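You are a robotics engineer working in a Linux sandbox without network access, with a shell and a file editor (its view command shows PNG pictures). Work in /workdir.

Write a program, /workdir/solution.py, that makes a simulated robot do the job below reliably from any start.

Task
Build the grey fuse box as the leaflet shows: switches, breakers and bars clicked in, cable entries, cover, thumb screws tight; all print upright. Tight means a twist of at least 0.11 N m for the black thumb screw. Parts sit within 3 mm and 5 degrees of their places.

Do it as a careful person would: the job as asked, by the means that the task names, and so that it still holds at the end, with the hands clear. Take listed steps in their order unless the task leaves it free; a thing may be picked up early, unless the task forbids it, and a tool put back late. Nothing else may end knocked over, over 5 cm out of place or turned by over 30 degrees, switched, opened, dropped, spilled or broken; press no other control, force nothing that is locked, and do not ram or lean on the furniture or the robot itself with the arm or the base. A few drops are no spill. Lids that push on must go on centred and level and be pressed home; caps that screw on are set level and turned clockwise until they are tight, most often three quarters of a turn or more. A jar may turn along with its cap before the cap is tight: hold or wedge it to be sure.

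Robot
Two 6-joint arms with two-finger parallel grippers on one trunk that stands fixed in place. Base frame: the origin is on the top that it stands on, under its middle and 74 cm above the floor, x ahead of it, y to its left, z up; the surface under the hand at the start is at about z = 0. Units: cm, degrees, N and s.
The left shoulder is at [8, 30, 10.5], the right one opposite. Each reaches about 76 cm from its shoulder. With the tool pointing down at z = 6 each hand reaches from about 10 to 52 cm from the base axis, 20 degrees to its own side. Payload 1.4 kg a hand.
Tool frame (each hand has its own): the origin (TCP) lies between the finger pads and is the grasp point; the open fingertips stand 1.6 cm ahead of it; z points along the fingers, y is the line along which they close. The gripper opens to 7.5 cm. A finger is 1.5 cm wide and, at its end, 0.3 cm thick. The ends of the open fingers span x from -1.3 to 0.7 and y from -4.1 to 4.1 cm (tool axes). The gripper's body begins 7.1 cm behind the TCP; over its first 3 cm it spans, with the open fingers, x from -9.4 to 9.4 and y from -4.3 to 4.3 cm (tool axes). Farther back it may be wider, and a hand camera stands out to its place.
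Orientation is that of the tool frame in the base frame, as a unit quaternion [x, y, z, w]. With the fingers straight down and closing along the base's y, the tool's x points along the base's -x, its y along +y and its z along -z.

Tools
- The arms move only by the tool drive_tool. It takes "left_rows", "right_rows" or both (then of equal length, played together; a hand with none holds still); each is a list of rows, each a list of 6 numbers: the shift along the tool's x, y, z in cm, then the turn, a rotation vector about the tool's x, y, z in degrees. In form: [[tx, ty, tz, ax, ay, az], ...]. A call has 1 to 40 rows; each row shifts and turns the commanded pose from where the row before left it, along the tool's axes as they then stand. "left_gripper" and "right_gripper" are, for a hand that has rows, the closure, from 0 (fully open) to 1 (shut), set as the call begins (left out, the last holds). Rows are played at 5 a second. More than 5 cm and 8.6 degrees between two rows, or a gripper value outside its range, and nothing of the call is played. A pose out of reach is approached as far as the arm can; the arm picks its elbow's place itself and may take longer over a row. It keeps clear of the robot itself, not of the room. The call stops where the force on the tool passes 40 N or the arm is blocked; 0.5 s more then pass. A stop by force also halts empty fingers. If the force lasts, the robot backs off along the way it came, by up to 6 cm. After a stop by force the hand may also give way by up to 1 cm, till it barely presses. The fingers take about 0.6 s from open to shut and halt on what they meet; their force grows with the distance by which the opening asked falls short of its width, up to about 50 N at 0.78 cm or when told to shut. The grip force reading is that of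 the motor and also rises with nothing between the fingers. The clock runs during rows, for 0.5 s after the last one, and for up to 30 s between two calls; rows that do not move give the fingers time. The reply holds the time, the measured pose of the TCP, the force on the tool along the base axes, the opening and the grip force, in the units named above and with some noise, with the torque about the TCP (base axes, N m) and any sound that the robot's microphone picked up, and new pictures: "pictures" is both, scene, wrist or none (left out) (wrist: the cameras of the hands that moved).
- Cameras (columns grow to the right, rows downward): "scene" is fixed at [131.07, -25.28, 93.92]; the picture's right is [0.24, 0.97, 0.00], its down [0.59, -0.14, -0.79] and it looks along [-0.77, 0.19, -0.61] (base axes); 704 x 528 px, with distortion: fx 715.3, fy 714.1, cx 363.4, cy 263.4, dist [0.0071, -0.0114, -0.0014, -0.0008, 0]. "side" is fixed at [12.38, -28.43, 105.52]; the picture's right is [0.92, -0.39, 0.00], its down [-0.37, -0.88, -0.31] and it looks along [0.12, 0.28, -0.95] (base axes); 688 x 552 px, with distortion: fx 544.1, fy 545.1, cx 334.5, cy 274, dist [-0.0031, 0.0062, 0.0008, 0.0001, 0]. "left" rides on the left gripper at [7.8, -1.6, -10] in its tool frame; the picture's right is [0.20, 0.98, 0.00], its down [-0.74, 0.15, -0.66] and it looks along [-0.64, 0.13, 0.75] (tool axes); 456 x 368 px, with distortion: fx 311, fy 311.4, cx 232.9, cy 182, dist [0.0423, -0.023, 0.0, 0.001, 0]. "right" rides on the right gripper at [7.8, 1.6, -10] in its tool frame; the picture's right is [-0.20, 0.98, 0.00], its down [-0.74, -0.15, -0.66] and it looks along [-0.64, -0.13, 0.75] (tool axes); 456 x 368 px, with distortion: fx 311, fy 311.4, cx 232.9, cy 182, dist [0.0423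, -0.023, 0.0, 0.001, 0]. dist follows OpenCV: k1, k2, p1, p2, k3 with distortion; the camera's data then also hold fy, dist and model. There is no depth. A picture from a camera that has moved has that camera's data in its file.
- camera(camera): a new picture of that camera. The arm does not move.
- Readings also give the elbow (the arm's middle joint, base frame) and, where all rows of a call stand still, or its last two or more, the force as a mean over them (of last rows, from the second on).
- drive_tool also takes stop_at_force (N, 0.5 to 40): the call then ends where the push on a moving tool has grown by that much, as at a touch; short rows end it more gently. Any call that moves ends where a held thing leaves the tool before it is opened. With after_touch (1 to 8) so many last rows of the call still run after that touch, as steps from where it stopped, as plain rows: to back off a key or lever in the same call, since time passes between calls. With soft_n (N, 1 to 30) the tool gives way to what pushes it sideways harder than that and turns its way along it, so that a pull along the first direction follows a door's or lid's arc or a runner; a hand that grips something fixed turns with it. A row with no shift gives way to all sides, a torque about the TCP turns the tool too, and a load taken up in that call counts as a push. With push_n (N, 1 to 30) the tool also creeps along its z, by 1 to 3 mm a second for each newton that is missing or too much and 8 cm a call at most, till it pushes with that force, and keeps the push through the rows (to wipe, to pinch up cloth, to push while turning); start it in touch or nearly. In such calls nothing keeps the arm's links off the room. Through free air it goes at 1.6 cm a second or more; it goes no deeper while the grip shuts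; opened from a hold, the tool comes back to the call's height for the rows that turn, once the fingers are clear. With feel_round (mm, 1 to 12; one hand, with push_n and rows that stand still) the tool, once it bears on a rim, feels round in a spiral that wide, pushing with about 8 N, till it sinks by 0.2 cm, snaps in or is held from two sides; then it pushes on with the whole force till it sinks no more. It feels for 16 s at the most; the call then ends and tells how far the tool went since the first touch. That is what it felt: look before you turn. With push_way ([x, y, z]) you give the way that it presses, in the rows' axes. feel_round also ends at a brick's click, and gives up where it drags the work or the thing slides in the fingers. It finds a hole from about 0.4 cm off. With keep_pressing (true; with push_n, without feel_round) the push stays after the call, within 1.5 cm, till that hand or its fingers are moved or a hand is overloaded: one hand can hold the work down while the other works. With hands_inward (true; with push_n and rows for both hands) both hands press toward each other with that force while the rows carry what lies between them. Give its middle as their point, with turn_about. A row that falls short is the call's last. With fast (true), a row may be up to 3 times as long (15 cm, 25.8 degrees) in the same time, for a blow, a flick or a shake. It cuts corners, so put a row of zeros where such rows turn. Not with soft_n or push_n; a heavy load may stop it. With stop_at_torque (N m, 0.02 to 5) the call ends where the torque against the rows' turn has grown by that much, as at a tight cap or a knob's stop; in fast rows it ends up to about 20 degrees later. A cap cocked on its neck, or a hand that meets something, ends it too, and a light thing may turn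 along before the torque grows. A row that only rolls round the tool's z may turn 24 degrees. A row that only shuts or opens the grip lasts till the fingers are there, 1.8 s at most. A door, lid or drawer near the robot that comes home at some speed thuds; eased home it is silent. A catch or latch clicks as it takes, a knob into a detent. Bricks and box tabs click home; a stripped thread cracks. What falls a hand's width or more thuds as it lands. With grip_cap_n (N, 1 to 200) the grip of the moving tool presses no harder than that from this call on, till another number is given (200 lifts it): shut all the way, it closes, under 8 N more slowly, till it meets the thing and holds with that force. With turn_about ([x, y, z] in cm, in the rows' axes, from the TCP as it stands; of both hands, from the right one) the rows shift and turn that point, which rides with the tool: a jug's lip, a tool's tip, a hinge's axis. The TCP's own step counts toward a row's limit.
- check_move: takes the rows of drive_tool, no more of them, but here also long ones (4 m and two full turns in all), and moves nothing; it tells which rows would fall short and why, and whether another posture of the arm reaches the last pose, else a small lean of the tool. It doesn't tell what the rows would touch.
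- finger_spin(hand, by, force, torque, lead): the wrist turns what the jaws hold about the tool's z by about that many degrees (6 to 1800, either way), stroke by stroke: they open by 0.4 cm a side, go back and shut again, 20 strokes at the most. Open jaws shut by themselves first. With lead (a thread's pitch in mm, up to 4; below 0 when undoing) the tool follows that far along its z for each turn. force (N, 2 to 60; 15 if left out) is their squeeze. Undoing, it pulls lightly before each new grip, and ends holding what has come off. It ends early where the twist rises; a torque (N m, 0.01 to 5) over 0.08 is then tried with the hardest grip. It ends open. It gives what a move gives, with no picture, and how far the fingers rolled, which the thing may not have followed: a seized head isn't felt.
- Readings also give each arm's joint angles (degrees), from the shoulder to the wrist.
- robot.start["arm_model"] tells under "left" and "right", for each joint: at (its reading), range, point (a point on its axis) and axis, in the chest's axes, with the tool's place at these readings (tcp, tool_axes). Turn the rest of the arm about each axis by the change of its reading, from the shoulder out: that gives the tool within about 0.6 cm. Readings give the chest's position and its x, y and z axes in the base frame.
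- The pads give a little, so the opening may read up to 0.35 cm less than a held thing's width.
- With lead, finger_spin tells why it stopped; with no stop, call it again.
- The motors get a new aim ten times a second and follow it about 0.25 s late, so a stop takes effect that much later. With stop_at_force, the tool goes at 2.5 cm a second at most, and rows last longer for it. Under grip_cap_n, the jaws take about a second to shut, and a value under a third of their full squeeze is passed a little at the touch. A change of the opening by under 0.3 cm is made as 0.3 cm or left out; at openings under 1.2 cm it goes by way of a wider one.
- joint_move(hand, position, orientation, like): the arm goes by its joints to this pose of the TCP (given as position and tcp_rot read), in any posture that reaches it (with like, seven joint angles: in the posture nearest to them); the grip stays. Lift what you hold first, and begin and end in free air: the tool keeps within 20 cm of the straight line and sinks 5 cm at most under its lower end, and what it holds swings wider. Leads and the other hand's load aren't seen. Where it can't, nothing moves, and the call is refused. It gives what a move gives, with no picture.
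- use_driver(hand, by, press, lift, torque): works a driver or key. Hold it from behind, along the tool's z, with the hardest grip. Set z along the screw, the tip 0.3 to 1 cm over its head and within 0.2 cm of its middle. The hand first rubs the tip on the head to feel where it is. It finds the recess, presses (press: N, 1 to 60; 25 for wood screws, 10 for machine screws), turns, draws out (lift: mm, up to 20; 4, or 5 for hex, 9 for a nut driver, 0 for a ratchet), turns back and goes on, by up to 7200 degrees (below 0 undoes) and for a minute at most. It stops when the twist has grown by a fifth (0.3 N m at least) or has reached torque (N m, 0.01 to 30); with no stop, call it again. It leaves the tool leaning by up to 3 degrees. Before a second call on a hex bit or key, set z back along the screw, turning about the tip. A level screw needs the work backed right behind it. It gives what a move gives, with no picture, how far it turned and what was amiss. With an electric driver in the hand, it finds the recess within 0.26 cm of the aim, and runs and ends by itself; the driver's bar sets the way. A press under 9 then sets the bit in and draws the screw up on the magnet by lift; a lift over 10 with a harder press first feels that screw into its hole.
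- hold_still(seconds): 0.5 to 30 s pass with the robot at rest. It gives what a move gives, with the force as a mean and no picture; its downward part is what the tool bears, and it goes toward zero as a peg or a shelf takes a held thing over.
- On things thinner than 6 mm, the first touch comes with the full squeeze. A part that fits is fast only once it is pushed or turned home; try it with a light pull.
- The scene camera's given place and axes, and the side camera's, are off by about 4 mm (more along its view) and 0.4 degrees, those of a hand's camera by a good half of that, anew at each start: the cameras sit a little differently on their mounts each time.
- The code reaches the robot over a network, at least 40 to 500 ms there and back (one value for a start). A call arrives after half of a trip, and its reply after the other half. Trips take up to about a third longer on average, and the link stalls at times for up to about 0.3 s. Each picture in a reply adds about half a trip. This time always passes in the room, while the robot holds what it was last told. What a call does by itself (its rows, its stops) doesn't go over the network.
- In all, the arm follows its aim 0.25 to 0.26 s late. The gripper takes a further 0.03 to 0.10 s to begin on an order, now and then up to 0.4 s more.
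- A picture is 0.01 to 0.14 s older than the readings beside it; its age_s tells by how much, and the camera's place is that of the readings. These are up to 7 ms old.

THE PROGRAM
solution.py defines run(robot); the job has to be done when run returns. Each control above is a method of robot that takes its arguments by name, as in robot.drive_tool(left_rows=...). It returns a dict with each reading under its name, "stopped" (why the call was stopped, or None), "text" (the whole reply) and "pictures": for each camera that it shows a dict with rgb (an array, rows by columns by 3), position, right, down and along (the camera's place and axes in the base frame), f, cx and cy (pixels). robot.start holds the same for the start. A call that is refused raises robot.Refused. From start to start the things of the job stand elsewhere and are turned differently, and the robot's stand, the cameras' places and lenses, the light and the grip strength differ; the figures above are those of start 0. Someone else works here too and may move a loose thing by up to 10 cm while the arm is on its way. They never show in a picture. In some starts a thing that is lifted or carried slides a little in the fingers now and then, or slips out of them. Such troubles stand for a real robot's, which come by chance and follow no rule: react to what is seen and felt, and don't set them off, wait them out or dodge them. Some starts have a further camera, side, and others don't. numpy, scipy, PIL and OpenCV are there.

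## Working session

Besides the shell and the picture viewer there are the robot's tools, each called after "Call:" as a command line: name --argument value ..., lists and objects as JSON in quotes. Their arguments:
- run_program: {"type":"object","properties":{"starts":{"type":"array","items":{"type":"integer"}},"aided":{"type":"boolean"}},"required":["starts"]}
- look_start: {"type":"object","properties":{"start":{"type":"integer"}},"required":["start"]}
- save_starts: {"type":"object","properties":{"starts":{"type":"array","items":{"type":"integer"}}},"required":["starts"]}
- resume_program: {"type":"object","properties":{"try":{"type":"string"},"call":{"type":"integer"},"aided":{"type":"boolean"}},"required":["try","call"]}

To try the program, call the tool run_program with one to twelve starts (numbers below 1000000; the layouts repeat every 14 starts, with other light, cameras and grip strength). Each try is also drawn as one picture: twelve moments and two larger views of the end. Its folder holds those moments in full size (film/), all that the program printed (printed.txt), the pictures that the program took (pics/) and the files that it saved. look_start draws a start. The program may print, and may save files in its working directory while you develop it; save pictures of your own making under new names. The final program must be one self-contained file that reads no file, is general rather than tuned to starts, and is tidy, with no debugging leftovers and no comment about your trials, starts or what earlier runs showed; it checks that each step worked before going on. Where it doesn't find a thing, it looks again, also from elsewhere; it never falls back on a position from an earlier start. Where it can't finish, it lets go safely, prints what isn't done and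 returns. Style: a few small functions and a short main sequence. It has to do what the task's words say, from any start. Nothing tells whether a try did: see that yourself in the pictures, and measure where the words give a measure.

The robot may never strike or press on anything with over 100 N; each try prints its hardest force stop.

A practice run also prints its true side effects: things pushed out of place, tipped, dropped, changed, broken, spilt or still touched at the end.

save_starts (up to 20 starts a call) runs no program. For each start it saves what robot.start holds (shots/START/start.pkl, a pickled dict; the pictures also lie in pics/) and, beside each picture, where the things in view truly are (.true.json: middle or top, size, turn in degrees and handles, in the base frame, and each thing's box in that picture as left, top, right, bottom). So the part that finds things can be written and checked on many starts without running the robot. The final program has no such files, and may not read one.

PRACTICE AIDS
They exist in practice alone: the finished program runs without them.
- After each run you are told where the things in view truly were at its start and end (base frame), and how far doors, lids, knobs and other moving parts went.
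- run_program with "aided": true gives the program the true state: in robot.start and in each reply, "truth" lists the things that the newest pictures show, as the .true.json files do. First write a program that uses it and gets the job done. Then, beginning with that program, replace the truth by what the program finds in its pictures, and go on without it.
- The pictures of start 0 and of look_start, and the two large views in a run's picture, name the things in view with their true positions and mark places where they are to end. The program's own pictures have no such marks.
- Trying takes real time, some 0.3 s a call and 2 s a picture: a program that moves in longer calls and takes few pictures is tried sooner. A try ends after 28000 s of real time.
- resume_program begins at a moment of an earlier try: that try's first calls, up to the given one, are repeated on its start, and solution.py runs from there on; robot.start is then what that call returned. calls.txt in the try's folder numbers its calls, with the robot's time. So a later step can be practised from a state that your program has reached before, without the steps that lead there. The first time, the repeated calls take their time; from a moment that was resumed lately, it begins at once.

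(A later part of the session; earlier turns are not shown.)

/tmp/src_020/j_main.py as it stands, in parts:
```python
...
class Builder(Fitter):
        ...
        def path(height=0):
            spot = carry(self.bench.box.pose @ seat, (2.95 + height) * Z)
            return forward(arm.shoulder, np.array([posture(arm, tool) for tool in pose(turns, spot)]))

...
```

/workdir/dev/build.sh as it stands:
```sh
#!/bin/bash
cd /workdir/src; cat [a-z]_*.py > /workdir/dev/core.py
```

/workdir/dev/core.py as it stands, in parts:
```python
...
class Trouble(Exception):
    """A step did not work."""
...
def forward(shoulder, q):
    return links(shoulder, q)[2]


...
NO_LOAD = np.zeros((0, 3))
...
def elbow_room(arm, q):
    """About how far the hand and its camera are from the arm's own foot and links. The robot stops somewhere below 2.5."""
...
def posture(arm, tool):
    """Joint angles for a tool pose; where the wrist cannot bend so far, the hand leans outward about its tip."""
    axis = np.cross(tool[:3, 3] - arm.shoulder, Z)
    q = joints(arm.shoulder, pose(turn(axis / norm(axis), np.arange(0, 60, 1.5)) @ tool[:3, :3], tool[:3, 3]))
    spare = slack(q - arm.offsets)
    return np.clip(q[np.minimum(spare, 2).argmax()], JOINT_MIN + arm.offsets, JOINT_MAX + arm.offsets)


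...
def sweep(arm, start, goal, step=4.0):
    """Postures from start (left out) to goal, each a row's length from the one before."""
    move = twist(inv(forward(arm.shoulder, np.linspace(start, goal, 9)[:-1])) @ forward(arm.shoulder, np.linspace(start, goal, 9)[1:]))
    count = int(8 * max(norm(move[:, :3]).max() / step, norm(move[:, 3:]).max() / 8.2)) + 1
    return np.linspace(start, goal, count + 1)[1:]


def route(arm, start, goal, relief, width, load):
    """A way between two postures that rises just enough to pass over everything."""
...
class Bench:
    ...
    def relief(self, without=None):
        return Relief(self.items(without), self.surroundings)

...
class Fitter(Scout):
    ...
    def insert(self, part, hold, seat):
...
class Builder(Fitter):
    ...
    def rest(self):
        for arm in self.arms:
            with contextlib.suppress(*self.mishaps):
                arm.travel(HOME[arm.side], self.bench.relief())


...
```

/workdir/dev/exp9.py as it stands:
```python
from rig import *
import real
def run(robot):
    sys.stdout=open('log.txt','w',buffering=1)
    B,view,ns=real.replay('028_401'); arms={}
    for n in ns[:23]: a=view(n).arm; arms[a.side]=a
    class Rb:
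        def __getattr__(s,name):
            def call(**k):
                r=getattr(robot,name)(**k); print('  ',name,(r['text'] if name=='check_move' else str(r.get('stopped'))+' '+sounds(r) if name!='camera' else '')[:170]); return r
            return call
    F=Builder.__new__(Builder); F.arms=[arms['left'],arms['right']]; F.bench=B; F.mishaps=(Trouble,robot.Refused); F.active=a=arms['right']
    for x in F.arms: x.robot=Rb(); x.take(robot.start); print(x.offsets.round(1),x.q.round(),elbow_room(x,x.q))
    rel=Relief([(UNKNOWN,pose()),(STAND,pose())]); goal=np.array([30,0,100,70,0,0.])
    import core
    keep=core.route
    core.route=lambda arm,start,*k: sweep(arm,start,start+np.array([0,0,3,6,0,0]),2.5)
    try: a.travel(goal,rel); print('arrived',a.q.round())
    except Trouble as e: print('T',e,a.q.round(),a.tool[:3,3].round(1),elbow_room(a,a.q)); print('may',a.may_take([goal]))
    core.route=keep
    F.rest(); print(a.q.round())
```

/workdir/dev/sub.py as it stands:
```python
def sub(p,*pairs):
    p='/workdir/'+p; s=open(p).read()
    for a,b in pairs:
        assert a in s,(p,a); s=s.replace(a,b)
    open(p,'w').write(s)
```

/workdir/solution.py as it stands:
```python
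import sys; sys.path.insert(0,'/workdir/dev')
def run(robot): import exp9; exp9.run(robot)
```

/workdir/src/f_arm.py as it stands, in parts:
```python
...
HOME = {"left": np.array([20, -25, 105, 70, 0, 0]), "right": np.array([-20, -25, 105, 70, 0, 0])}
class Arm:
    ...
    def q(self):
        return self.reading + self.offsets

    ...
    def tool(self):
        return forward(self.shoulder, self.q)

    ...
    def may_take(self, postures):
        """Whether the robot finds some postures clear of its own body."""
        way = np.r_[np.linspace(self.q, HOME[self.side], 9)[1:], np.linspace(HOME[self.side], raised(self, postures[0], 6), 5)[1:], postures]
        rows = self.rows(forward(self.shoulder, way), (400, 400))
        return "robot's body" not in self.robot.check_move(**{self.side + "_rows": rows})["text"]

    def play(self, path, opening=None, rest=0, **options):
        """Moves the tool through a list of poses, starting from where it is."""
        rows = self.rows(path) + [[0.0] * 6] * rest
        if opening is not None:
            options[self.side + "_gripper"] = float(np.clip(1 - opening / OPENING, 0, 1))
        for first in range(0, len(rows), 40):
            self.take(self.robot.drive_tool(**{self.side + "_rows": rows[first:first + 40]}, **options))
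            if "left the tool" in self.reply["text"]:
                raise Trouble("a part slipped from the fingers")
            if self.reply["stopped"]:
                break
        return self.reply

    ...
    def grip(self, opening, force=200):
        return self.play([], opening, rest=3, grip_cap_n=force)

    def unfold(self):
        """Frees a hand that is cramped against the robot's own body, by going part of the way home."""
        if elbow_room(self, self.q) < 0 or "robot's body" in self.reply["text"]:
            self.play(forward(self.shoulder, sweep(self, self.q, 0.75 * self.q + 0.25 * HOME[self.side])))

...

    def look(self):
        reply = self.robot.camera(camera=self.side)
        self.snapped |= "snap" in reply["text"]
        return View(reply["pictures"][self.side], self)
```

```bash
cd /workdir; cat runs/0[12]*/log.txt 2>/dev/null | grep "out of reach" | sed 's/.*\(#[0-9]* [0-9]*s\) \([lr][0-9]*\) .*out of reach, approached as far as the arm can:/\2/' | cut -c1-170 | awk '{k=$0; gsub(/[0-9.]+/,"N",k); c[k]++; e[k]=$0} END{for(k in c) print c[k], e[k]}' | sort -rn | head -30; cat runs/0[12]*/log.txt | grep -c "^   #"; grep "out of reach" runs/02*/log.txt | grep " [lr][0-9][0-9] \| [lr][5-9] " | cut -c1-330 | head -20
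```

```text
14 r1 row 1 (row 1: the arm would meet the robot's body; short by 0.8 cm and 0.0 degrees)
11 l1 row 1 (row 1: the arm would meet the robot's body; short by 0.5 cm and 0.0 degrees)
9    X feel 10 4 sank 0.36 right hand out of reach, approached as far as the arm can: row 3 (row 3: the arm would meet the robot's body; short by 0.0 cm and 0.0 degrees) th
8 l1 row 1 (row 1: the arm would meet the other arm; short by 0.4 cm and 0.0 degrees)
6 l1 row 1 (row 1: joint 6 at its end (1 is at the shoulder); short by 0.8 cm and 1.0 degrees)
5 r5 row 2 (row 2: joint 4 at its end (1 is at the shoulder); short by 0.4 cm and 0.0 degrees)
4 r3 row 3 (row 3: the arm would meet the robot's body; short by 0.0 cm and 0.0 degrees) the right tool went since the first touch: [-0.05, 0.06, -0.13]
4 r1 row 1 (row 1: the arm would meet the other arm; short by 0.6 cm and 0.0 degrees)
2 r3 row 1 (row 1: the arm can't take that pose from this posture; short by 0.0 cm and 3.0 degrees)
2    X feel 6 2 sank 0.03 right hand out of reach, approached as far as the arm can: row 1, 2, 3 (row 1: the arm can't take that pose from this posture; short by 0.0 cm and
1 r3 row 3 (row 3: the arm would meet the robot's body; short by 0.0 cm and 0.0 degrees) the right tool went since the first touch: [0.08, -0.01, -0.12]
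1 r3 row 3 (row 3: the arm would meet the robot's body; short by 0.0 cm and 0.0 degrees) the right tool went since the first touch: [0.07, -0.17, 0.21]
1 r3 row 3 (row 3: the arm would meet the robot's body; short by 0.0 cm and 0.0 degrees) the right tool went since the first touch: [0.01, 0.07, 0.0]
1 r3 row 3 (row 3: the arm would meet the robot's body; short by 0.0 cm and 0.0 degrees) the right tool went since the first touch: [-0.22, 0.14, -0.14] the right forearm l
1 r3 row 3 (row 3: the arm would meet the robot's body; short by 0.0 cm and 0.0 degrees) the right tool went since the first touch: [-0.15, -0.09, -0.02]
1 r3 row 3 (row 3: the arm would meet the robot's body; short by 0.0 cm and 0.0 degrees) the right tool went since the first touch: [-0.07, 0.12, 0.2]
1 r3 row 1, 2, 3 (row 1: the arm would meet the robot's body; short by 0.0 cm and 0.0 degrees) the right tool went since the first touch: [-0.16, 0.15, -0.04]
1 r3 row 1, 2, 3 (row 1: the arm can't take that pose from this posture; short by 0.0 cm and 0.0 degrees) the right tool went since the first touch: [0.03, -0.06, -0.01]
1 r3 row 1, 2, 3 (row 1: the arm can't take that pose from this posture; short by 0.0 cm and 0.0 degrees) the right tool went since the first touch: [0.02, 0.13, 0.0]
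1 l14 row 1 (row 1: joint 4, 6 at its end (1 is at the shoulder); short by 2.0 cm and 6.0 degrees)
1    X feel 10 4 sank -0.01 right hand out of reach, approached as far as the arm can: row 3 (row 3: the arm would meet the robot's body; short by 0.0 cm and 0.0 degrees) t
1    X feel 10 2 sank 0.04 right hand out of reach, approached as far as the arm can: row 1, 2, 3 (row 1: the arm would meet the robot's body; short by 0.0 cm and 0.0 degre
35563
runs/020_start311/log.txt:   #542 594s l14 [-25.69  24.14  -9.85]  at [24.61 42.22 12.42] F [ 0.9 -0.3 -1.3] w 5.67 left hand out of reach, approached as far as the arm can: row 1 (row 1: joint 4, 6 at its end (1 is at the shoulder); short by 2.0 cm and 6.0 degrees)
runs/020_start312/log.txt:   #250 277s r29 [-25.11 -28.25  -4.92]  at [ 23.24 -20.04  21.88] F [0.9 1.1 0.2] w 4.47 right hand out of reach, approached as far as the arm can: row 21 (row 21: joint 4 at its end (1 is at the shoulder); short by 0.5 cm and 2.0 degrees)
runs/022_start344/log.txt:   #308 434s r10 [1.72 2.74 0.38] {'right_gripper': 0.6133333333333333} at [ 19.57 -31.73   6.98] F [ 0.5 -0.1 -2.2] w 2.87 right hand out of reach, approached as far as the arm can: row 8 (row 8: the arm would meet the robot's body; short by 0.1 cm and 5.0 degrees)
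runs/022_start347/log.txt:   #893 1665s r32 [-7.35 75.31 24.1 ] {'right_gripper': 0.3866666666666667} at [16.55 27.84 17.96] F [ 3.  -0.9  7.4] w 4.53 right hand out of reach, approached as far as the arm can: row 29 (row 29: the arm would meet the other arm; short by 1.1 cm and 1.0 degrees)
runs/022_start347/log.txt:   #954 1731s r31 [-8.78 75.31 25.61] {'right_gripper': 0.3866666666666667} at [16.02 27.44 13.38] F [ 1.1 10.3  4. ] w 4.56 right hand out of reach, approached as far as the arm can: row 28 (row 28: the arm would meet the other arm; short by 0.4 cm and 0.0 degrees)
runs/023_start350/log.txt:   #579 683s l28 [ 5.21 15.5  -4.74]  at [6.92 1.67 3.29] F [ 0.8  0.5 -1.4] w 2.35 left hand out of reach, approached as far as the arm can: row 1 (row 1: the arm would meet the robot's body; short by 2.0 cm and 0.0 degrees)
runs/023_start350/log.txt:   #982 968s l28 [-57.95 -25.89   4.94] {'left_gripper': 0.3866666666666667} at [ 15.75 -13.4   13.  ] F [ 0.9  9.7 -1.5] w 4.56 left hand out of reach, approached as far as the arm can: row 25 (row 25: the arm would meet the other arm; short by 3.1 cm and 7.0 degrees)
runs/023_start357/log.txt:   #157 171s l14 [ -7.5   29.38 -17.69]  at [16.   22.95  3.04] F [ 0.3  0.4 -1.6] w 6.87 left hand out of reach, approached as far as the arm can: row 1 (row 1: the arm would meet the robot's body; short by 1.9 cm and 0.0 degrees)
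runs/023_start357/log.txt:   #1667 1742s l27 [-66.07 -12.87  22.97] {'left_gripper': 0.3866666666666667} at [ 18.19 -21.1    8.29] F [-0.3 -4.4  1.9] w 4.61 left hand out of reach, approached as far as the arm can: row 27 (row 27: the arm would meet the other arm; short by 1.7 cm and 0.0 degrees)
runs/024_start368/log.txt:   #297 405s r16 [20.36 18.34  4.56]  at [ 21.63 -24.8   14.61] F [-0.8 -1.2 -1.8] w 6.87 right hand out of reach, approached as far as the arm can: row 4 (row 4: joint 4 at its end (1 is at the shoulder); short by 1.3 cm and 7.0 degrees)
runs/024_start368/log.txt:   #1844 2232s l30 [ 14.21 -68.96  10.48] {'left_gripper': 0.3866666666666667} at [ 17.47 -24.61  12.6 ] F [-0.7  3.9 -1.2] w 4.59 left hand out of reach, approached as far as the arm can: row 28 (row 28: the arm would meet the other arm; short by 2.3 cm and 2.0 degrees)
runs/024_start370/log.txt:   #441 508s l7 [ 13.35 -17.44 -21.82]  at [20.99  9.41 26.82] F [ 1.3 -2.5  1.7] w 4.4 left hand out of reach, approached as far as the arm can: row 7 (row 7: joint 4 at its end (1 is at the shoulder); short by 4.2 cm and 0.0 degrees)
runs/024_start370/log.txt:   #1490 1028s l7 [ 15.87  15.12 -22.69]  at [26.11 10.79 23.09] F [ 1.1 -1.6  1.7] w 6.9 left hand out of reach, approached as far as the arm can: row 7 (row 7: joint 4 at its end (1 is at the shoulder); short by 4.6 cm and 0.0 degrees)
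runs/027_start374/log.txt:   #2638 2593s r5 [-0.21 -0.06  0.91]  at [26.07 -3.13  6.77] F [-1.1 -3.5 -0.7] w 1.32 right hand out of reach, approached as far as the arm can: row 2 (row 2: joint 4 at its end (1 is at the shoulder); short by 0.4 cm and 0.0 degrees)
```

```bash
cd /workdir; for x in "023_start350 579" "023_start357 157" "024_start368 297" "020_start311 542" "024_start368 1844" "022_start347 893"; do set -- $x; echo "=== $x"; grep -A9 -B3 "^   #$2 " runs/$1/log.txt | cut -c1-210; done
```

```text
=== 023_start350 579
   #572 679s l3 [ 1.75 -0.24 -2.43]  at [6.91 1.68 3.29] F [ 3. -2. -1.] w 2.35 left hand out of reach, approached as far as the arm can: row 2 (row 2: the arm would meet the robot's body; short by 0.6 cm and 0
  v573 fit black thumb screw 0.57 at [7.01 1.74 2.04] moved [0.02 0.04 0.36] [ 0.8 -0.9 -0.1] TRUE black thu [6.8, 2.3, 1.8] y125 t93
 plan black thumb screw c14 l w2.6 (18,19 t61) T2 p0.6 | l w2.4 (18,19 t61) T31 p0.6 | l w2.4 (43,-9 t0) T30 p0.6
   #579 683s l28 [ 5.21 15.5  -4.74]  at [6.92 1.67 3.29] F [ 0.8  0.5 -1.4] w 2.35 left hand out of reach, approached as far as the arm can: row 1 (row 1: the arm would meet the robot's body; short by 2.0 cm a
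  v580 fit black thumb screw 0.58 at [7.01 1.72 1.97] moved [-0.01  0.   -0.07] [-0.1  0.1 -0.1] TRUE black thu [6.8, 2.3, 1.8] y125 t93
   #581 684s l1 [-0.71  0.17 -0.26]  at [7.17 2.28 3.18] F [-3.1  1.3  1.7] w 2.35 
   #582 685s l1 [-0.69  0.26 -0.25]  at [7.54 2.96 3.08] F [-2.5  2.2 -0.5] w 2.35 
   #583 686s l1 [-0.64  0.34 -0.23]  at [7.97 3.54 2.83] F [ 1.7 -2.1 -0.8] w 2.44 
   #584 686s l1 [-0.58  0.41 -0.23]  at [8.41 4.07 2.75] F [-3.4  1.  -0.8] w 2.35 
   #585 687s l1 [-0.52  0.48 -0.21]  at [8.72 4.73 2.51] F [-0.8 -1.1 -1.4] w 2.35 
   #586 688s l1 [-0.45  0.54 -0.2 ]  at [9.21 5.28 2.38] F [-3.9  4.5 -1.1] w 2.35 
   #587 689s l1 [-0.38  0.59 -0.18]  at [9.65 5.8  2.21] F [-0.4  0.4 -0.2] w 2.35 
   #588 690s l1 [-0.3   0.62 -0.17]  at [10.1   6.39  2.08] F [-3.4  3.5 -0.4] w 2.35 
=== 023_start357 157
   #153 166s l1 [-0.13  0.25 -1.04]  at [16.12 22.89  1.92] F [1.5 0.  0.3] w 4.45 
   #154 168s l3 [0. 0. 0.] {'grip_cap_n': 200, 'left_gripper': 0.07999999999999996} at [16.13 22.86  1.85] F [1.6 0.7 1.5] w 6.87 
   #155 169s l4 [-0.31  0.08 -4.49]  at [15.99 22.96  3.04] F [ 0.5  0.3 -0.5] w 6.87 left hand out of reach, approached as far as the arm can: row 2 (row 2: the arm would meet the robot's body; short by 0.5 cm
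   #157 171s l14 [ -7.5   29.38 -17.69]  at [16.   22.95  3.04] F [ 0.3  0.4 -1.6] w 6.87 left hand out of reach, approached as far as the arm can: row 1 (row 1: the arm would meet the robot's body; short by 1.
   #158 172s l3 [0. 0. 0.] {'grip_cap_n': 200, 'left_gripper': 0.0} at [16.24 22.8   3.17] F [ 0.8 -0.4 -1.3] w 7.46 
  v159 fit  box 0.00 at [36.24  0.13  4.21] moved [0. 0. 0.] [0. 0. 0.] TRUE grey fuse [36.0, 0.0, 4.2] y-90 t0
   #161 177s l14 [ -7.6   29.23 -17.43]  at [29.95 -1.33 23.37] F [ 1.4 -5.1  3. ] w 7.46 
  v162 fit  box 0.79 at [36.34 -0.02  4.22] moved [ 0.1  -0.15  0.02] [-0.1 -0.2 -0.2] TRUE grey fuse [36.0, 0.0, 4.2] y-90 t0
== ck 161 red switch
   #164 183s l13 [  6.08 -28.83  13.55]  at [16.61 24.64 11.24] F [ 1.7 -3.3  2.6] w 7.46 
   #167 188s l17 [-1.03 -3.97 -0.37]  at [17.24 23.61 11.32] F [-0.2 -1.   1. ] w 7.46 
 examined v168 red switch 0.91 [16.42 27.08  1.8 ] moved [-0.29  0.09  0.  ] t91 TRUE red main  [16.6, 27.0, 1.8] y-90 t90
 plan red switch c16 r w4.5 (16,27 t91) T41 p0.6 | r w4.5 (17,13 t0) T50 p0.9 | l w4.5 (17,13 t0) T0 p1.0 | l w4.5 (36,6 t0) T0 p1.0
=== 024_start368 297
   #293 399s r1 [ 0.87  0.18 -0.19]  at [ 19.21 -20.31   8.72] F [-0.8 -3.1 -2.7] w 4.47 
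   #294 401s r3 [0. 0. 0.] {'grip_cap_n': 200, 'right_gripper': 0.07999999999999996} at [ 19.34 -20.21   8.91] F [ 0.2 -0.8  0.4] w 6.87 
   #295 402s r4 [ 0.78  0.09 -4.53]  at [ 20.42 -23.56  12.02] F [ 1.5  3.7 -1.3] w 6.84 
   #297 405s r16 [20.36 18.34  4.56]  at [ 21.63 -24.8   14.61] F [-0.8 -1.2 -1.8] w 6.87 right hand out of reach, approached as far as the arm can: row 4 (row 4: joint 4 at its end (1 is at the shoulder); shor
   #298 406s r3 [0. 0. 0.] {'grip_cap_n': 200, 'right_gripper': 0.0} at [ 21.65 -24.85  14.68] F [-0.3  0.7 -0.5] w 7.47 
  v299 fit  box 0.70 at [36.23 -0.27  5.32] moved [-0.14 -0.49 -0.01] [ 0.1 -0.2 -0.9] TRUE grey fuse [35.9, -0.1, 4.2] y-90 t0
== ck 298 black switch
   #301 410s r7 [ 1.86 -1.12  2.41]  at [ 21.   -22.38  13.86] F [-0.6 -2.6  1.4] w 7.47 
   #304 415s r15 [ 6.47 -5.8   1.23]  at [ 13.93 -22.74  12.45] F [-0.2  0.3  2.4] w 7.47 
 examined v305 black switch 0.77 [ 17.17 -20.06   3.83] moved [ 0.21 -0.   -0.08] t1 TRUE black tri [17.1, -20.2, 3.8] y-90 t0
 plan black switch c10 l w4.5 (17,-20 t1) T21 p0.6 | l w4.5 (36,2 t0) T20 p0.4
   #308 420s r7 [-12.26 -13.35  -7.01]  at [ 23.84 -35.49  20.18] F [ 0.3  2.1 -0.8] w 7.47 
   #309 425s l22 [-24.52 -58.21  23.3 ] {'left_gripper': 0.10666666666666669} at [ 17.45 -17.03  11.11] F [ 0.3 -4.7  2.1] w 6.66 
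=== 020_start311 542
   #538 590s l1 [-0.4   0.18 -0.77]  at [23.62 39.79  8.78] F [ 0.   0.8 -0.2] w 4.47 
   #539 592s l3 [0. 0. 0.] {'left_gripper': 0.24} at [23.61 39.82  8.78] F [0.3 0.  0.3] w 5.67 
   #540 593s l4 [ 0.42  0.93 -4.64]  at [24.6  42.22 12.42] F [-1.2 -1.7 -3. ] w 5.67 
   #542 594s l14 [-25.69  24.14  -9.85]  at [24.61 42.22 12.42] F [ 0.9 -0.3 -1.3] w 5.67 left hand out of reach, approached as far as the arm can: row 1 (row 1: joint 4, 6 at its end (1 is at the shoulder); sh
   #543 596s l3 [0. 0. 0.] {'left_gripper': 0.0} at [24.61 42.23 12.54] F [ 0.7 -0.1 -1.2] w 7.46 
== ck 543 yellow breaker
   #546 599s l8 [-3.93 -2.17 -0.71]  at [22.84 38.62 14.01] F [2.7 0.  1.9] w 7.46 
   #549 602s l7 [ 0.34 -4.05  0.67]  at [18.92 39.11 12.92] F [-1.   0.1 -2. ] w 7.46 
 examined v550 yellow breaker 0.62 [23.06 40.45  5.08] moved [ 0.22  0.55 -0.14] t2 TRUE yellow ci [23.2, 40.2, 5.0] y-81 t0
 plan yellow breaker c17 l w4.5 (23,40 t2) T11 p0.9 | l w4.5 (14,-11 t0) T10 p0.9 | r w4.5 (14,-11 t0) T20 p0.8 | r w4.5 (31,-2 t0) T20 p0.2
   #573 611s l5 [-1.54  4.4   1.08] {'left_gripper': 0.10666666666666669} at [23.43 39.22 12.44] F [-2.3  0.1 -2.7] w 6.66 
  v574 fit yellow breaker 0.72 at [23.09 40.37  4.98] moved [ 0.03 -0.08 -0.1 ] [-0.  -1.  -0.2] TRUE yellow ci [23.2, 40.2, 5.0] y-81 t0
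   #575 612s l1 [0.   0.05 0.75]  at [23.59 39.39 11.92] F [ 1.6 -0.2  2.8] w 6.66 
=== 024_start368 1844
   sits? [ 35.98  10.81  -3.46 136.64   1.39   2.02]
 plan black thumb screw c20 l w2.4 (21,-27 t137) T37 p0.4 | l w2.4 (29,32 t61) T39 p0.2 | l w2.4 (29,32 t61) T41 p0.4 | l w2.4 (29,9 t0) T20 p0.4
   #1843 2225s r11 [ -8.84  -0.89 -13.75]  at [ 24.14 -35.88  20.64] F [-0.8  2.9 -3.4] w 7.47 
   #1844 2232s l30 [ 14.21 -68.96  10.48] {'left_gripper': 0.3866666666666667} at [ 17.47 -24.61  12.6 ] F [-0.7  3.9 -1.2] w 4.59 left hand out of reach, approached as far as the arm can: row 28 (row 28: the a
  v1845 fit black thumb screw 0.42 at [ 20.21 -27.45   1.92] moved [-0.58 -0.63 -0.05] [ 0.  -0.  -0.1] TRUE black thu [20.3, -26.7, 1.6] y178 t180
   #1846 2234s l1 [0.44 0.02 0.64]  at [ 17.47 -24.62  12.6 ] F [-0.7  4.1 -1.8] w 4.59 left hand out of reach, approached as far as the arm can: row 1 (row 1: the arm would meet the other arm; short by 0.9 cm 
Trouble: the hand is too near the robot's body
   #1847 2236s l3 [0. 0. 0.] {'grip_cap_n': 200, 'left_gripper': 0.3866666666666667} at [ 17.47 -24.62  12.61] F [-1.2  3.3 -1.9] w 4.59 
   #1848 2237s l4 [ 0.1   0.05 -4.5 ]  at [ 15.15 -22.93  15.76] F [ 0.3 -6.2  1.2] w 4.59 
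   #1850 2242s l15 [-27.85  14.74  -8.84]  at [34.03  2.9  24.65] F [ 0.  -1.9 -0.2] w 4.59 
   #1851 2244s l3 [0. 0. 0.] {'grip_cap_n': 200, 'left_gripper': 0.0} at [33.98  2.92 24.56] F [ 1.2 -1.5  2.2] w 7.5 
  v1852 fit  box 0.57 at [36.04  0.11  5.32] moved [-0.34 -0.06 -0.01] [ 0.   0.2 -0.1] TRUE grey fuse [36.0, -0.2, 4.2] y-90 t0
== ck 1851 black thumb screw
=== 022_start347 893
   sits? [-21.23  11.66  -5.05  94.95   3.89   1.69]
 plan black thumb screw c16 r w2.4 (18,31 t95) T35 p0.4 | r w2.4 (30,11 t0) T60 p0.2
   #892 1658s l15 [ -5.09  -3.26 -13.65]  at [26.28 36.9  20.73] F [-0.8  1.1 -3.5] w 7.5 
   #893 1665s r32 [-7.35 75.31 24.1 ] {'right_gripper': 0.3866666666666667} at [16.55 27.84 17.96] F [ 3.  -0.9  7.4] w 4.53 right hand out of reach, approached as far as the arm can: row 29 (row 29: the arm wo
  v894 fit black thumb screw 0.00 at [18.12 30.97  1.37] moved [0. 0. 0.] [0. 0. 0.] TRUE black thu [18.6, 31.0, 1.3] y-23 t93
Trouble: the thumb screw has moved
   #895 1667s r3 [0. 0. 0.] {'right_gripper': 0.4} at [16.55 27.84 17.93] F [ 2.9 -1.5  7. ] w 4.53 
   #896 1669s r4 [-0.06  0.02 -4.5 ]  at [14.3  25.26 17.38] F [ 1.1 12.4  4.7] w 4.56 
   #898 1674s r18 [-19.3  -19.72 -14.67]  at [34.39 -0.87 25.58] F [0.9 1.2 1.3] w 4.56 
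   #899 1676s r3 [0. 0. 0.] {'right_gripper': 0.0} at [34.18 -0.91 25.58] F [-0.4  0.9  0.5] w 7.46 
  v900 fit  box 0.70 at [37.03  1.13  5.33] moved [0.31 0.08 0.  ] [-0.  -0.3  0. ] TRUE grey fuse [36.6, 0.6, 4.2] y-92 t0
== ck 899 black thumb screw
   #902 1681s r11 [-19.24 -25.79  -9.12]  at [ 26.98 -37.89  21.95] F [2.9 0.5 4.9] w 7.46 
```

```bash
cd /workdir; dev/py - <<'E'
import sys; sys.path.insert(0,'dev')
from sub import sub
s=open('src/f_arm.py').read()
old=s[s.index('    def unfold(self)'):s.index('    def look(self)')]
new='''    def set_out(self, goal, relief, load, opening):
        """One try to get to a posture. Fingers that are to narrow do so at the start, fingers that are to open wait for the end."""
        width = self.width if opening is None else min(round(opening, 1), self.width)
        try:
            way = route(self, self.q, goal, relief, width, load)
        except Trouble:
            way = np.concatenate([route(self, *leg, relief, width, load) for leg in ((self.q, HOME[self.side]), (HOME[self.side], goal))])
        reply = self.play(forward(self.shoulder, way), opening if width < self.width else None)
        if reply["stopped"] or "out of reach" in reply["text"] and np.abs(self.q - goal).max() > 8:
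            raise Trouble(f"the {self.side} arm was stopped: {reply['stopped'] or 'its way is out of reach'}")
        if opening is not None and opening > self.width + 0.15:
            self.grip(opening)

    def travel(self, goal, relief, load=NO_LOAD, opening=None):
        """Goes to a posture. An arm that is cramped by the robot's body or a joint's end takes a short step toward home and tries anew."""
        for retries in (3, 2, 1, 0):
            try:
                return self.set_out(goal, relief, load, opening)
            except Trouble:
                cramped = elbow_room(self, self.q) < 2 or "robot's body" in self.reply["text"] or "at its end" in self.reply["text"]
                if not (retries and cramped):
                    raise
                print("   unfolding", self.side, self.q.round(), self.reply["text"][-200:].split("\\n")[-1])
                self.play(forward(self.shoulder, sweep(self, self.q, 0.88 * self.q + 0.12 * HOME[self.side])))

'''
sub('src/f_arm.py',(old,new),('''            if self.reply["stopped"]:
                break''','''            if self.reply["stopped"] or "out of reach" in self.reply["text"]:
                break'''))
s=open('dev/exp9.py').read()
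s=s[:s.index("    import core")]+'''    import core
    keep=core.route
    def once(arm,start,*k): core.route=keep; return sweep(arm,start,start+np.array([0,0,3,16,0,0]),2.5)
    core.route=once
    try: a.travel(HOME['right'],B.relief()); print('arrived',a.q.round())
    except Trouble as e: print('T',e,a.q.round(),a.tool[:3,3].round(1),elbow_room(a,a.q)); print('may',a.may_take([goal]))
    for g in ([-18,-20,152,72,-48,64],[-10,-35,140,80,0,0],[20,0,100,92,0,0],[-20,-30,130,60,0,125]):
      for g in (np.array(g,float),HOME['right']):
        print('goal',g)
        try: a.travel(g,B.relief()); print('arrived',a.q.round(),a.tool[:3,3].round(1))
        except Trouble as e: print('T',e,a.q.round(),a.tool[:3,3].round(1),elbow_room(a,a.q))
    F.rest(); print(a.q.round())
'''
open('dev/exp9.py','w').write(s)
E
bash dev/build.sh; cat dev/final.py
```

```text
"""builds the self-contained solution.py from src"""
import glob,re,ast
s=''.join(open(f).read() for f in sorted(glob.glob('/workdir/src/[a-z]_*.py')))
s=s.replace('\nDEBUG = []\n','\n\n')
s=''.join(l for l in s.splitlines(True) if 'DEBUG' not in l and not l.lstrip().startswith('print("   '))
s=s.replace(', skew=places[at[link]][1]','')
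s=re.sub(r'\n+(# -{20,} )',r'\n\n\n\1',s)
t=ast.parse(s)
names={n.id for n in ast.walk(t) if isinstance(n,ast.Name) and isinstance(n.ctx,ast.Load)}|{n.attr for n in ast.walk(t) if isinstance(n,ast.Attribute) and isinstance(n.ctx,ast.Load)}
defs={n.name for n in ast.walk(t) if isinstance(n,(ast.FunctionDef,ast.ClassDef))}|{n.id for n in ast.walk(t) if isinstance(n,ast.Name) and isinstance(n.ctx,ast.Store)}|{n.attr for n in ast.walk(t) if isinstance(n,ast.Attribute) and isinstance(n.ctx,ast.Store)}
print('unused:',defs-names,len(s.splitlines()),'lines')
open('/workdir/solution.py','w').write(s)
```

Call:
resume_program --try "028_start401" --call 296

```text
start 401: the program ran to its end; ended at 345 s after 27 calls; force stops 0; side effects: none; picture: runs/036_start401/film.png
truly, at the start (base frame, cm): black cable entry middle [18.9, -6.6, 1.4], turned -5.0 degrees; black cable entry middle [17.2, -28.9, 1.4], turned 144.0 degrees; white fuse box cover middle [39.5, -21.0, 3.3], turned -90.0 degrees; red main switch middle [51.9, 27.5, 2.5], turned 0.0 degrees; black trip switch middle [51.3, 16.9, 2.7], turned 0.0 degrees; blue circuit breaker middle [28.5, 20.6, 5.0], turned -90.0 degrees; blue circuit breaker middle [28.5, 30.2, 5.0], turned -90.0 degrees; blue circuit breaker middle [28.5, 35.0, 5.0], turned -90.0 degrees; yellow circuit breaker middle [28.5, 25.4, 5.0], turned -90.0 degrees; yellow circuit breaker middle [28.5, 39.8, 5.0], turned -90.0 degrees; blue neutral bar middle [45.3, 35.1, 1.9], turned -24.0 degrees; green earth bar middle [36.4, 40.6, 1.9], turned -106.0 degrees; black thumb screw middle [20.0, -8.8, 1.3], turned 42.0 degrees; black thumb screw middle [25.7, -16.0, 2.5], turned -117.0 degrees; grey fuse box middle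 [36.0, 5.0, 4.2], turned -90.0 degrees; fuse box kit board middle [36.0, 5.0, 1.5], turned -90.0 degrees
truly, at the end (base frame, cm): black cable entry middle [18.9, -6.6, 1.4], turned -5.0 degrees; black cable entry middle [17.2, -28.9, 1.4], turned 144.0 degrees; white fuse box cover middle [39.5, -21.0, 3.3], turned -90.0 degrees; red main switch middle [16.7, -14.3, 3.8], turned -90.0 degrees; black trip switch middle [51.3, 16.9, 2.7], turned 0.0 degrees; blue circuit breaker middle [28.5, 20.6, 5.0], turned -90.0 degrees; blue circuit breaker middle [28.5, 30.2, 5.0], turned -90.0 degrees; blue circuit breaker middle [28.5, 35.0, 5.0], turned -90.0 degrees; yellow circuit breaker middle [28.5, 25.4, 5.0], turned -90.0 degrees; yellow circuit breaker middle [28.5, 39.8, 5.0], turned -90.0 degrees; blue neutral bar middle [45.3, 35.1, 1.9], turned -24.0 degrees; green earth bar middle [36.4, 40.6, 1.9], turned -106.0 degrees; black thumb screw middle [20.0, -8.8, 1.3], turned 42.0 degrees; black thumb screw middle [25.9, -16.2, 2.5], turned -44.0 degrees; grey fuse box middle [36.0, 5.0, 4.2], turned -90.0 degrees; fuse box kit board middle [36.0, 5.0, 1.5], turned -90.0 degrees
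```

```bash
cd /workdir; d=$(ls -d runs/* | tail -1); cut -c1-260 $d/log.txt; tail -5 $d/printed.txt
```

```text
[-0.  -0.1  0.1  2.8 -0.4  2.1] [ 21. -25. 106.  70.   0.   0.] 7.834174215355187
[-0.7  0.2  0.5 -2.7 -1.5 -2.3] [-18. -20. 153.  69. -49.  62.] 0.9691127978248915
   drive_tool None right hand out of reach, approached as far as the arm can: row 1 (row 1: the arm would meet the robot's body; short by 1.6 cm and 6.0 degrees)
   unfolding right [-18. -20. 153.  69. -49.  62.] stops so far: 1
   drive_tool None right hand out of reach, approached as far as the arm can: row 1 (row 1: the arm would meet the robot's body; short by 0.9 cm and 7.0 degrees)
   drive_tool None right hand out of reach, approached as far as the arm can: row 1 (row 1: the arm would meet the robot's body; short by 2.0 cm and 4.0 degrees)
   unfolding right [-18. -20. 153.  69. -49.  62.] stops so far: 1
   drive_tool None right hand out of reach, approached as far as the arm can: row 1 (row 1: the arm would meet the robot's body; short by 1.0 cm and 7.0 degrees)
   drive_tool None right hand out of reach, approached as far as the arm can: row 1 (row 1: the arm would meet the robot's body; short by 2.0 cm and 4.0 degrees)
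   unfolding right [-18. -20. 153.  69. -49.  62.] stops so far: 1
   drive_tool None 
   drive_tool None 
arrived [-20. -25. 105.  70.  -0.   0.]
goal [-18. -20. 152.  72. -48.  64.]
T no clear way for the arm [-20. -25. 105.  70.  -0.   0.] [ 26.  -37.3  22. ] 7.862767374394068
goal [-20 -25 105  70   0   0]
   drive_tool None 
arrived [-20. -25. 105.  70.  -0.  -0.] [ 25.9 -37.5  22.1]
goal [-10. -35. 140.  80.   0.   0.]
T no clear way for the arm [-20. -25. 105.  70.  -0.  -0.] [ 25.9 -37.5  22.1] 7.862819527748005
goal [-20 -25 105  70   0   0]
   drive_tool None 
arrived [-20. -25. 105.  70.   0.  -0.] [ 25.8 -37.7  22.1]
goal [ 20.   0. 100.  92.   0.   0.]
   drive_tool None right hand out of reach, approached as far as the arm can: row 6 (row 6: joint 4 at its end (1 is at the shoulder); short by 0.7 cm and 3.0 degrees)
   unfolding right [  8.  -8. 102.  85.   0.   0.] stops so far: 1
   drive_tool None 
   drive_tool None right hand out of reach, approached as far as the arm can: row 1 (row 1: joint 4 at its end (1 is at the shoulder); short by 0.6 cm and 2.0 degrees)
   unfolding right [  8.  -8. 102.  85.   0.   0.] stops so far: 1
   drive_tool None 
   drive_tool None right hand out of reach, approached as far as the arm can: row 1 (row 1: joint 4 at its end (1 is at the shoulder); short by 0.5 cm and 2.0 degrees)
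   unfolding right [  8.  -8. 102.  85.   0.  -0.] stops so far: 1
   drive_tool None 
   drive_tool None right hand out of reach, approached as far as the arm can: row 1 (row 1: joint 4 at its end (1 is at the shoulder); short by 0.6 cm and 2.0 degrees)
T the right arm was stopped: its way is out of reach [  8.  -8. 102.  85.   0.  -0.] [ 24.1 -27.4  17.2] 5.120385822727869
goal [-20 -25 105  70   0   0]
   drive_tool None 
arrived [-19. -24. 105.  70.   1.   1.] [ 25.9 -37.3  21.8]
goal [-20. -30. 130.  60.   0. 125.]
   drive_tool None right hand out of reach, approached as far as the arm can: row 16 (row 16: joint 6 at its end (1 is at the shoulder); short by 0.5 cm and 7.0 degrees)
   unfolding right [-21. -29. 128.  60.  -0. 115.] stops so far: 1
   drive_tool None 
   drive_tool None right hand out of reach, approached as far as the arm can: row 3 (row 3: joint 6 at its end (1 is at the shoulder); short by 0.5 cm and 7.0 degrees)
   unfolding right [-21. -29. 128.  61.  -1. 115.] stops so far: 1
   drive_tool None 
   drive_tool None right hand out of reach, approached as far as the arm can: row 3 (row 3: joint 6 at its end (1 is at the shoulder); short by 0.6 cm and 7.0 degrees)
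   unfolding right [-21. -29. 128.  61.  -1. 115.] stops so far: 1
   drive_tool None 
   drive_tool None right hand out of reach, approached as far as the arm can: row 3 (row 3: joint 6 at its end (1 is at the shoulder); short by 0.5 cm and 7.0 degrees)
T the right arm was stopped: its way is out of reach [-21. -30. 128.  61.  -1. 115.] [ 29.3 -34.9  14.5] 9.105661073370783
goal [-20 -25 105  70   0   0]
   drive_tool None 
arrived [-20. -25. 106.  69.  -0.   0.] [ 25.9 -37.6  21.8]
   drive_tool None 
   drive_tool None 
[-20. -25. 105.  70.   0.   0.]
```

```bash
cd /workdir; dev/py - <<'E'
import sys; sys.path.insert(0,'dev')
from sub import sub
sub('src/f_arm.py',('0.88 * self.q + 0.12 * HOME[self.side])))','0.9 * self.q + 0.1 * HOME[self.side] - (0, 2, 4, 2, 0, 0))))'),
 ('takes a short step toward home and tries anew','unfolds a little toward home and tries anew'))
s=open('dev/exp9.py').read()
s=s[:s.index("    for g in (")]+'''    import fold
    rng=np.random.default_rng(0); E=[q for q in fold.edge if forward(a.shoulder,q)[2,3]>11.5]; print(len(E))
    for i in rng.permutation(len(E))[:22]:
        g=E[i]+a.offsets; g=g+0.04*(g-HOME['right']); print('goal',g.round())
        a.play(forward(a.shoulder,sweep(a,a.q,g)))
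        for _ in range(3): a.play(forward(a.shoulder,np.array([a.q+0.02*(g-HOME['right'])])))
        print(' at',a.q.round(),a.tool[:3,3].round(1),round(float(elbow_room(a,a.q)),1))
        t0=a.tool[:3,3]; a.play(forward(a.shoulder,sweep(a,a.q,0.9*a.q+0.1*HOME['right']-(0,2,4,2,0,0)))); print(' STEP',(a.tool[:3,3]-t0).round(1),'out of' in a.reply['text'],a.reply['stopped'])
        try: a.travel(HOME['right'],B.relief()); print('arrived')
        except Trouble as e: print('T',e,a.q.round(),a.tool[:3,3].round(1),elbow_room(a,a.q))
'''
open('dev/exp9.py','w').write(s)
E
bash dev/build.sh
```

```text
(no output)
```

Call:
resume_program --try "028_start401" --call 296

```text
start 401: the program ran to its end; ended at 532 s after 137 calls; force stops 0; side effects: none; picture: runs/037_start401/film.png
truly, at the start (base frame, cm): black cable entry middle [18.9, -6.6, 1.4], turned -5.0 degrees; black cable entry middle [17.2, -28.9, 1.4], turned 144.0 degrees; white fuse box cover middle [39.5, -21.0, 3.3], turned -90.0 degrees; red main switch middle [51.9, 27.5, 2.5], turned 0.0 degrees; black trip switch middle [51.3, 16.9, 2.7], turned 0.0 degrees; blue circuit breaker middle [28.5, 20.6, 5.0], turned -90.0 degrees; blue circuit breaker middle [28.5, 30.2, 5.0], turned -90.0 degrees; blue circuit breaker middle [28.5, 35.0, 5.0], turned -90.0 degrees; yellow circuit breaker middle [28.5, 25.4, 5.0], turned -90.0 degrees; yellow circuit breaker middle [28.5, 39.8, 5.0], turned -90.0 degrees; blue neutral bar middle [45.3, 35.1, 1.9], turned -24.0 degrees; green earth bar middle [36.4, 40.6, 1.9], turned -106.0 degrees; black thumb screw middle [20.0, -8.8, 1.3], turned 42.0 degrees; black thumb screw middle [25.7, -16.0, 2.5], turned -117.0 degrees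; grey fuse box middle [36.0, 5.0, 4.2], turned -90.0 degrees; fuse box kit board middle [36.0, 5.0, 1.5], turned -90.0 degrees
truly, at the end (base frame, cm): black cable entry middle [18.9, -6.6, 1.4], turned -5.0 degrees; black cable entry middle [17.2, -28.9, 1.4], turned 144.0 degrees; white fuse box cover middle [39.5, -21.0, 3.3], turned -90.0 degrees; red main switch middle [16.7, -14.3, 3.8], turned -90.0 degrees; black trip switch middle [51.3, 16.9, 2.7], turned 0.0 degrees; blue circuit breaker middle [28.5, 20.6, 5.0], turned -90.0 degrees; blue circuit breaker middle [28.5, 30.2, 5.0], turned -90.0 degrees; blue circuit breaker middle [28.5, 35.0, 5.0], turned -90.0 degrees; yellow circuit breaker middle [28.5, 25.4, 5.0], turned -90.0 degrees; yellow circuit breaker middle [28.5, 39.8, 5.0], turned -90.0 degrees; blue neutral bar middle [45.3, 35.1, 1.9], turned -24.0 degrees; green earth bar middle [36.4, 40.6, 1.9], turned -106.0 degrees; black thumb screw middle [25.9, -16.2, 2.5], turned -44.0 degrees; grey fuse box middle [36.0, 5.0, 4.2], turned -90.0 degrees; fuse box kit board middle [36.0, 5.0, 1.5], turned -90.0 degrees
```

```bash
cd /workdir; d=$(ls -d runs/* | tail -1); head -8 $d/log.txt | cut -c1-200; grep -v "drive_tool\|^goal" $d/log.txt | tail -n +5 | cut -c1-200 | tr '\n' ' ' | sed 's/arrived/arrived\n/g'; tail -5 $d/printed.txt
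```

```text
[-0.  -0.1  0.1  2.8 -0.4  2.1] [ 21. -25. 106.  70.   0.   0.] 7.834174215355187
[-0.7  0.2  0.5 -2.7 -1.5 -2.3] [-18. -20. 153.  69. -49.  62.] 0.9691127978248915
   drive_tool None right hand out of reach, approached as far as the arm can: row 1 (row 1: the arm would meet the robot's body; short by 1.6 cm and 6.0 degrees)
   unfolding right [-18. -20. 153.  69. -49.  62.] stops so far: 1
   drive_tool None 
   drive_tool None 
arrived [-20. -25. 105.  70.  -0.   0.]
121
121  at [-70. -49. 139.  47. -29. -26.] [ 17.7 -45.7  14.4] 2.7  STEP [ 1.3 -0.5  4.1] False None arrived
  at [-48. -54. 143.  69. -36.  76.] [ 22.2 -29.   15.5] 2.9  STEP [ 0.4 -0.8  3. ] False None arrived
  at [ 56. -59. 141.  45.   6.   4.] [ 17.  -14.7  16.2] 0.8  STEP [ 2.3 -0.8  4.7] False None arrived
  at [-112.   -5.  141.   80.  -45.   21.] [ 14.2 -41.8  11.7] 2.2  STEP [-0.  -1.4  0.4] False None arrived
  at [ 98. -12. 122.  29.  49.  42.] [11.1  3.6 16. ] 7.8  STEP [ 5.6 -0.6  3.9] False None T no clear way for the arm [ 86. -15. 118.  30.  44.  39.] [16.7  3.  19.9] 8.08923789019487  at [ 38. -66. 137.  49.  31.   8.] [ 22.5 -26.5  20.2] 1.2  STEP [ 0.4 -0.9  3.6] False None arrived
  at [105.   0. 134.  82.  38. -21.] [ 13.7 -18.2  11.1] 2.9  STEP [ 0.1 -0.1 -0. ] True None    unfolding right [104.   0. 134.  82.  37. -21.] stops so far: 1    unfolding right [104.   0. 134.  82.  37. -21.] stops so far: 1    unfolding right [104.   0. 134.  82.  37. -21.] stops so far: 1 T no clear way for the arm [104.   0. 134.  82.  37. -21.] [ 13.8 -18.2  11.1] 2.9484918240888565  at [104.   0. 134.  82.  37. -21.] [ 13.8 -18.2  11.1] 2.9  STEP [0. 0. 0.] True None    unfolding right [104.   0. 134.  82.  37. -21.] stops so far: 1    unfolding right [104.   0. 133.  82.  37. -21.] stops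 so far: 1    unfolding right [104.   0. 134.  82.  37. -21.] stops so far: 1 T no clear way for the arm [104.   0. 134.  82.  37. -21.] [ 13.8 -18.3  11.1] 2.9538249179714064  at [ 90.  -3. 134.  81.  31. -12.] [ 14.5 -21.5  10. ] 1.3  STEP [1.4 1.9 0.6] False None arrived
  at [ 10. -54. 132.  68. -30. -18.] [ 16.1 -20.9  16.3] 0.5  STEP [ 2.2 -1.   3.5] False None arrived
  at [ 96.  12.  96.  79.  20. -59.] [11.6 -1.1 13.7] 8.6  STEP [ 4.3 -0.3  2.5] False None arrived
  at [-43. -60. 138.  71. -19. -58.] [ 15.4 -37.   12.7] 1.4  STEP [ 1.2 -1.   3.8] False None arrived
  at [-17. -37. 132.  74. -17. -22.] [ 17.2 -30.3  11.9] 0.9  STEP [ 2.5 -1.1  3. ] False None arrived
  at [ -4. -53. 138.  53. -23. -30.] [ 23.2 -26.6  15.1] 2.7  STEP [ 1.4 -0.9  4.1] False None arrived
  at [ 16. -46. 133.  59.   9.  -8.] [ 22.2 -28.7  14.4] 1.9  STEP [ 1.7 -0.4  3.8] False None arrived
  at [ 91. -10. 126.  24.  46.  43.] [14.4  3.2 13.1] 8.0  STEP [ 5.3 -0.8  4.3] False None arrived
  at [-79. -52. 150.  29. -34. -14.] [ 17.4 -49.2  13.5] 2.4  STEP [ 1.4 -0.4  4.8] False None arrived
  at [  2. -56. 139.  46. -13. -10.] [ 24.6 -26.2  16.6] 1.8  STEP [ 1.1 -0.8  4.5] False None arrived
  at [ 96. -11. 119.  50.  63.  74.] [15.1 -1.  17. ] 7.1  STEP [ 3.9 -1.   2.3] False None T no clear way for the arm [ 85. -14. 115.  50.  56.  67.] [19.  -2.  19.3] 7.5105851049456085  at [ 41. -55. 145.  74.  38. -58.] [ 19.5 -35.   14.2] 1.1  STEP [0.6 0.5 2.6] False None arrived
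  at [-10. -58. 133.  68. -32. -17.] [ 17.9 -24.4  17.1] 0.2  STEP [ 1.4 -1.1  3.3] False None arrived
  at [ 96.   8. 118.  70.  43. -63.] [16.7 -5.9 11.9] 6.7  STEP [ 3.6 -0.7  2.3] False None arrived
 
```

```bash
cd /workdir; dev/py dev/final.py; cp solution.py dev/solution_038.py; diff dev/solution_028.py solution.py; dev/py -c "import solution; print(solution.run)"
```

```text
unused: {'_'} 1679 lines
31c31
< JOINT_MIN = np.array([-148, -88, 2, -88, -88, -118])
---
> JOINT_MIN = np.array([-148, -88, 22, -88, -88, -118])
93c93
<     """Joint angles for tool poses; a pose out of reach gets an elbow angle outside its range."""
---
>     """Joint angles for tool poses; a pose out of reach gets a straight elbow, which lies outside the range in use."""
103c103
<     elbow = np.where(bend > 0.1, bend + np.radians(ELBOW_BEND), -1)
---
>     elbow = bend + np.radians(ELBOW_BEND)
564,565c564,565
< def folds_up(arm, q):
<     """Whether the hand or its camera comes near the arm's own links."""
---
> def elbow_room(arm, q):
>     """About how far the hand and its camera are from the arm's own foot and links. The robot stops somewhere below 2.5."""
567,570c567,569
<     points = carry(tool, np.array([[8, 0, -11], [0, 0, 0], [-8, 0, -7], [0, 5, -6], [0, -5, -6]]))
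<     near = False
<     for start, end, keep in ((arm.shoulder, elbow, 7.0), (elbow, carry(wrist, -WRIST * Z), 6.0)):
<         way, away = (end - start)[..., None, :], points - start[..., None, :]
---
>     balls, radii, foot, gaps = carry(tool, np.array([[7.5, 0, -12], [-3, 0, -5.5]])), np.array([2.5, 7]), arm.shoulder * (1, 1, 0), []
>     for start, end, radius in ((foot - 10 * Y, foot + 10 * Y, 4), (arm.shoulder, elbow, 5), (elbow, carry(wrist, -WRIST * Z), 2.5)):
>         way, away = (end - start)[..., None, :], balls - start[..., None, :]
572,573c571,572
<         near = near | (norm(away - share[..., None] * way).min(-1) < keep)
<     return near
---
>         gaps.append((norm(away - share[..., None] * way) - radii).min(-1) - radius)
>     return np.min(gaps, 0)
641c640
<         return (relief.room(arm_cloud(arm, path, width, load)) * ~folds_up(arm, path)).min()
---
>         return (relief.room(arm_cloud(arm, path, width, load)) * (elbow_room(arm, path) > -0.5)).min()
676,679c675,678
<     usable = (slack(q - arm.offsets) > 4) & ~folds_up(arm, q)
<     for index in np.argsort(cost):
<         if usable[index] and relief.room(arm_cloud(arm, q[index], OPENING)) >= 2 and arm.may_take([q[index]]):
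<             yield q[index]
---
>     cost += 20 * np.maximum(0, 4 - elbow_room(arm, q))
>     usable = (slack(q - arm.offsets) > 4) & (elbow_room(arm, q) > 2)
>     clear = (q[index] for index in np.argsort(cost) if usable[index] and relief.room(arm_cloud(arm, q[index], OPENING)) >= 2)
>     return (goal for goal in itertools.islice(clear, 150) if arm.may_take([goal]))
739c738
<         way = np.r_[np.linspace(self.q, HOME[self.side], 4)[1:], np.linspace(HOME[self.side], raised(self, postures[0], 6), 5)[1:], postures]
---
>         way = np.r_[np.linspace(self.q, HOME[self.side], 9)[1:], np.linspace(HOME[self.side], raised(self, postures[0], 6), 5)[1:], postures]
752c751
<             if self.reply["stopped"]:
---
>             if self.reply["stopped"] or "out of reach" in self.reply["text"]:
795,796c794,795
<     def travel(self, goal, relief, load=NO_LOAD, opening=None):
<         """Goes to a posture. Fingers that are to narrow do so at the start, fingers that are to open wait for the end."""
---
>     def set_out(self, goal, relief, load, opening):
>         """One try to get to a posture. Fingers that are to narrow do so at the start, fingers that are to open wait for the end."""
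802,803c801,803
<         if self.play(forward(self.shoulder, way), opening if width < self.width else None)["stopped"]:
<             raise Trouble(f"the {self.side} arm was stopped: {self.reply['stopped']}")
---
>         reply = self.play(forward(self.shoulder, way), opening if width < self.width else None)
>         if reply["stopped"] or "out of reach" in reply["text"] and np.abs(self.q - goal).max() > 8:
>             raise Trouble(f"the {self.side} arm was stopped: {reply['stopped'] or 'its way is out of reach'}")
806a807,817
>     def travel(self, goal, relief, load=NO_LOAD, opening=None):
>         """Goes to a posture. An arm that is cramped by the robot's body or a joint's end unfolds a little toward home and tries anew."""
>         for retries in (3, 2, 1, 0):
>             try:
>                 return self.set_out(goal, relief, load, opening)
>             except Trouble:
>                 cramped = elbow_room(self, self.q) < 2 or "robot's body" in self.reply["text"] or "at its end" in self.reply["text"]
>                 if not (retries and cramped):
>                     raise
>                 self.play(forward(self.shoulder, sweep(self, self.q, 0.9 * self.q + 0.1 * HOME[self.side] - (0, 2, 4, 2, 0, 0))))
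> 
1151c1162
<     spare = slack(q - arm.offsets).min(0) * ~folds_up(arm, q[0]) - 2
---
>     spare = slack(q - arm.offsets).min(0) * (elbow_room(arm, q[0]) > 0) - 2
1569c1580
<         fine = (slack(q - arm.offsets) > 5) & (relief.room(arm_cloud(arm, q, HEAD_OPENING)) > 0.1) & ~folds_up(arm, q)
---
>         fine = (slack(q - arm.offsets) > 5) & (relief.room(arm_cloud(arm, q, HEAD_OPENING)) > 0.1) & (elbow_room(arm, q) > 2)
1636a1648
>                 self.rest()
<function run at 0x7f6cf39685e0>
```

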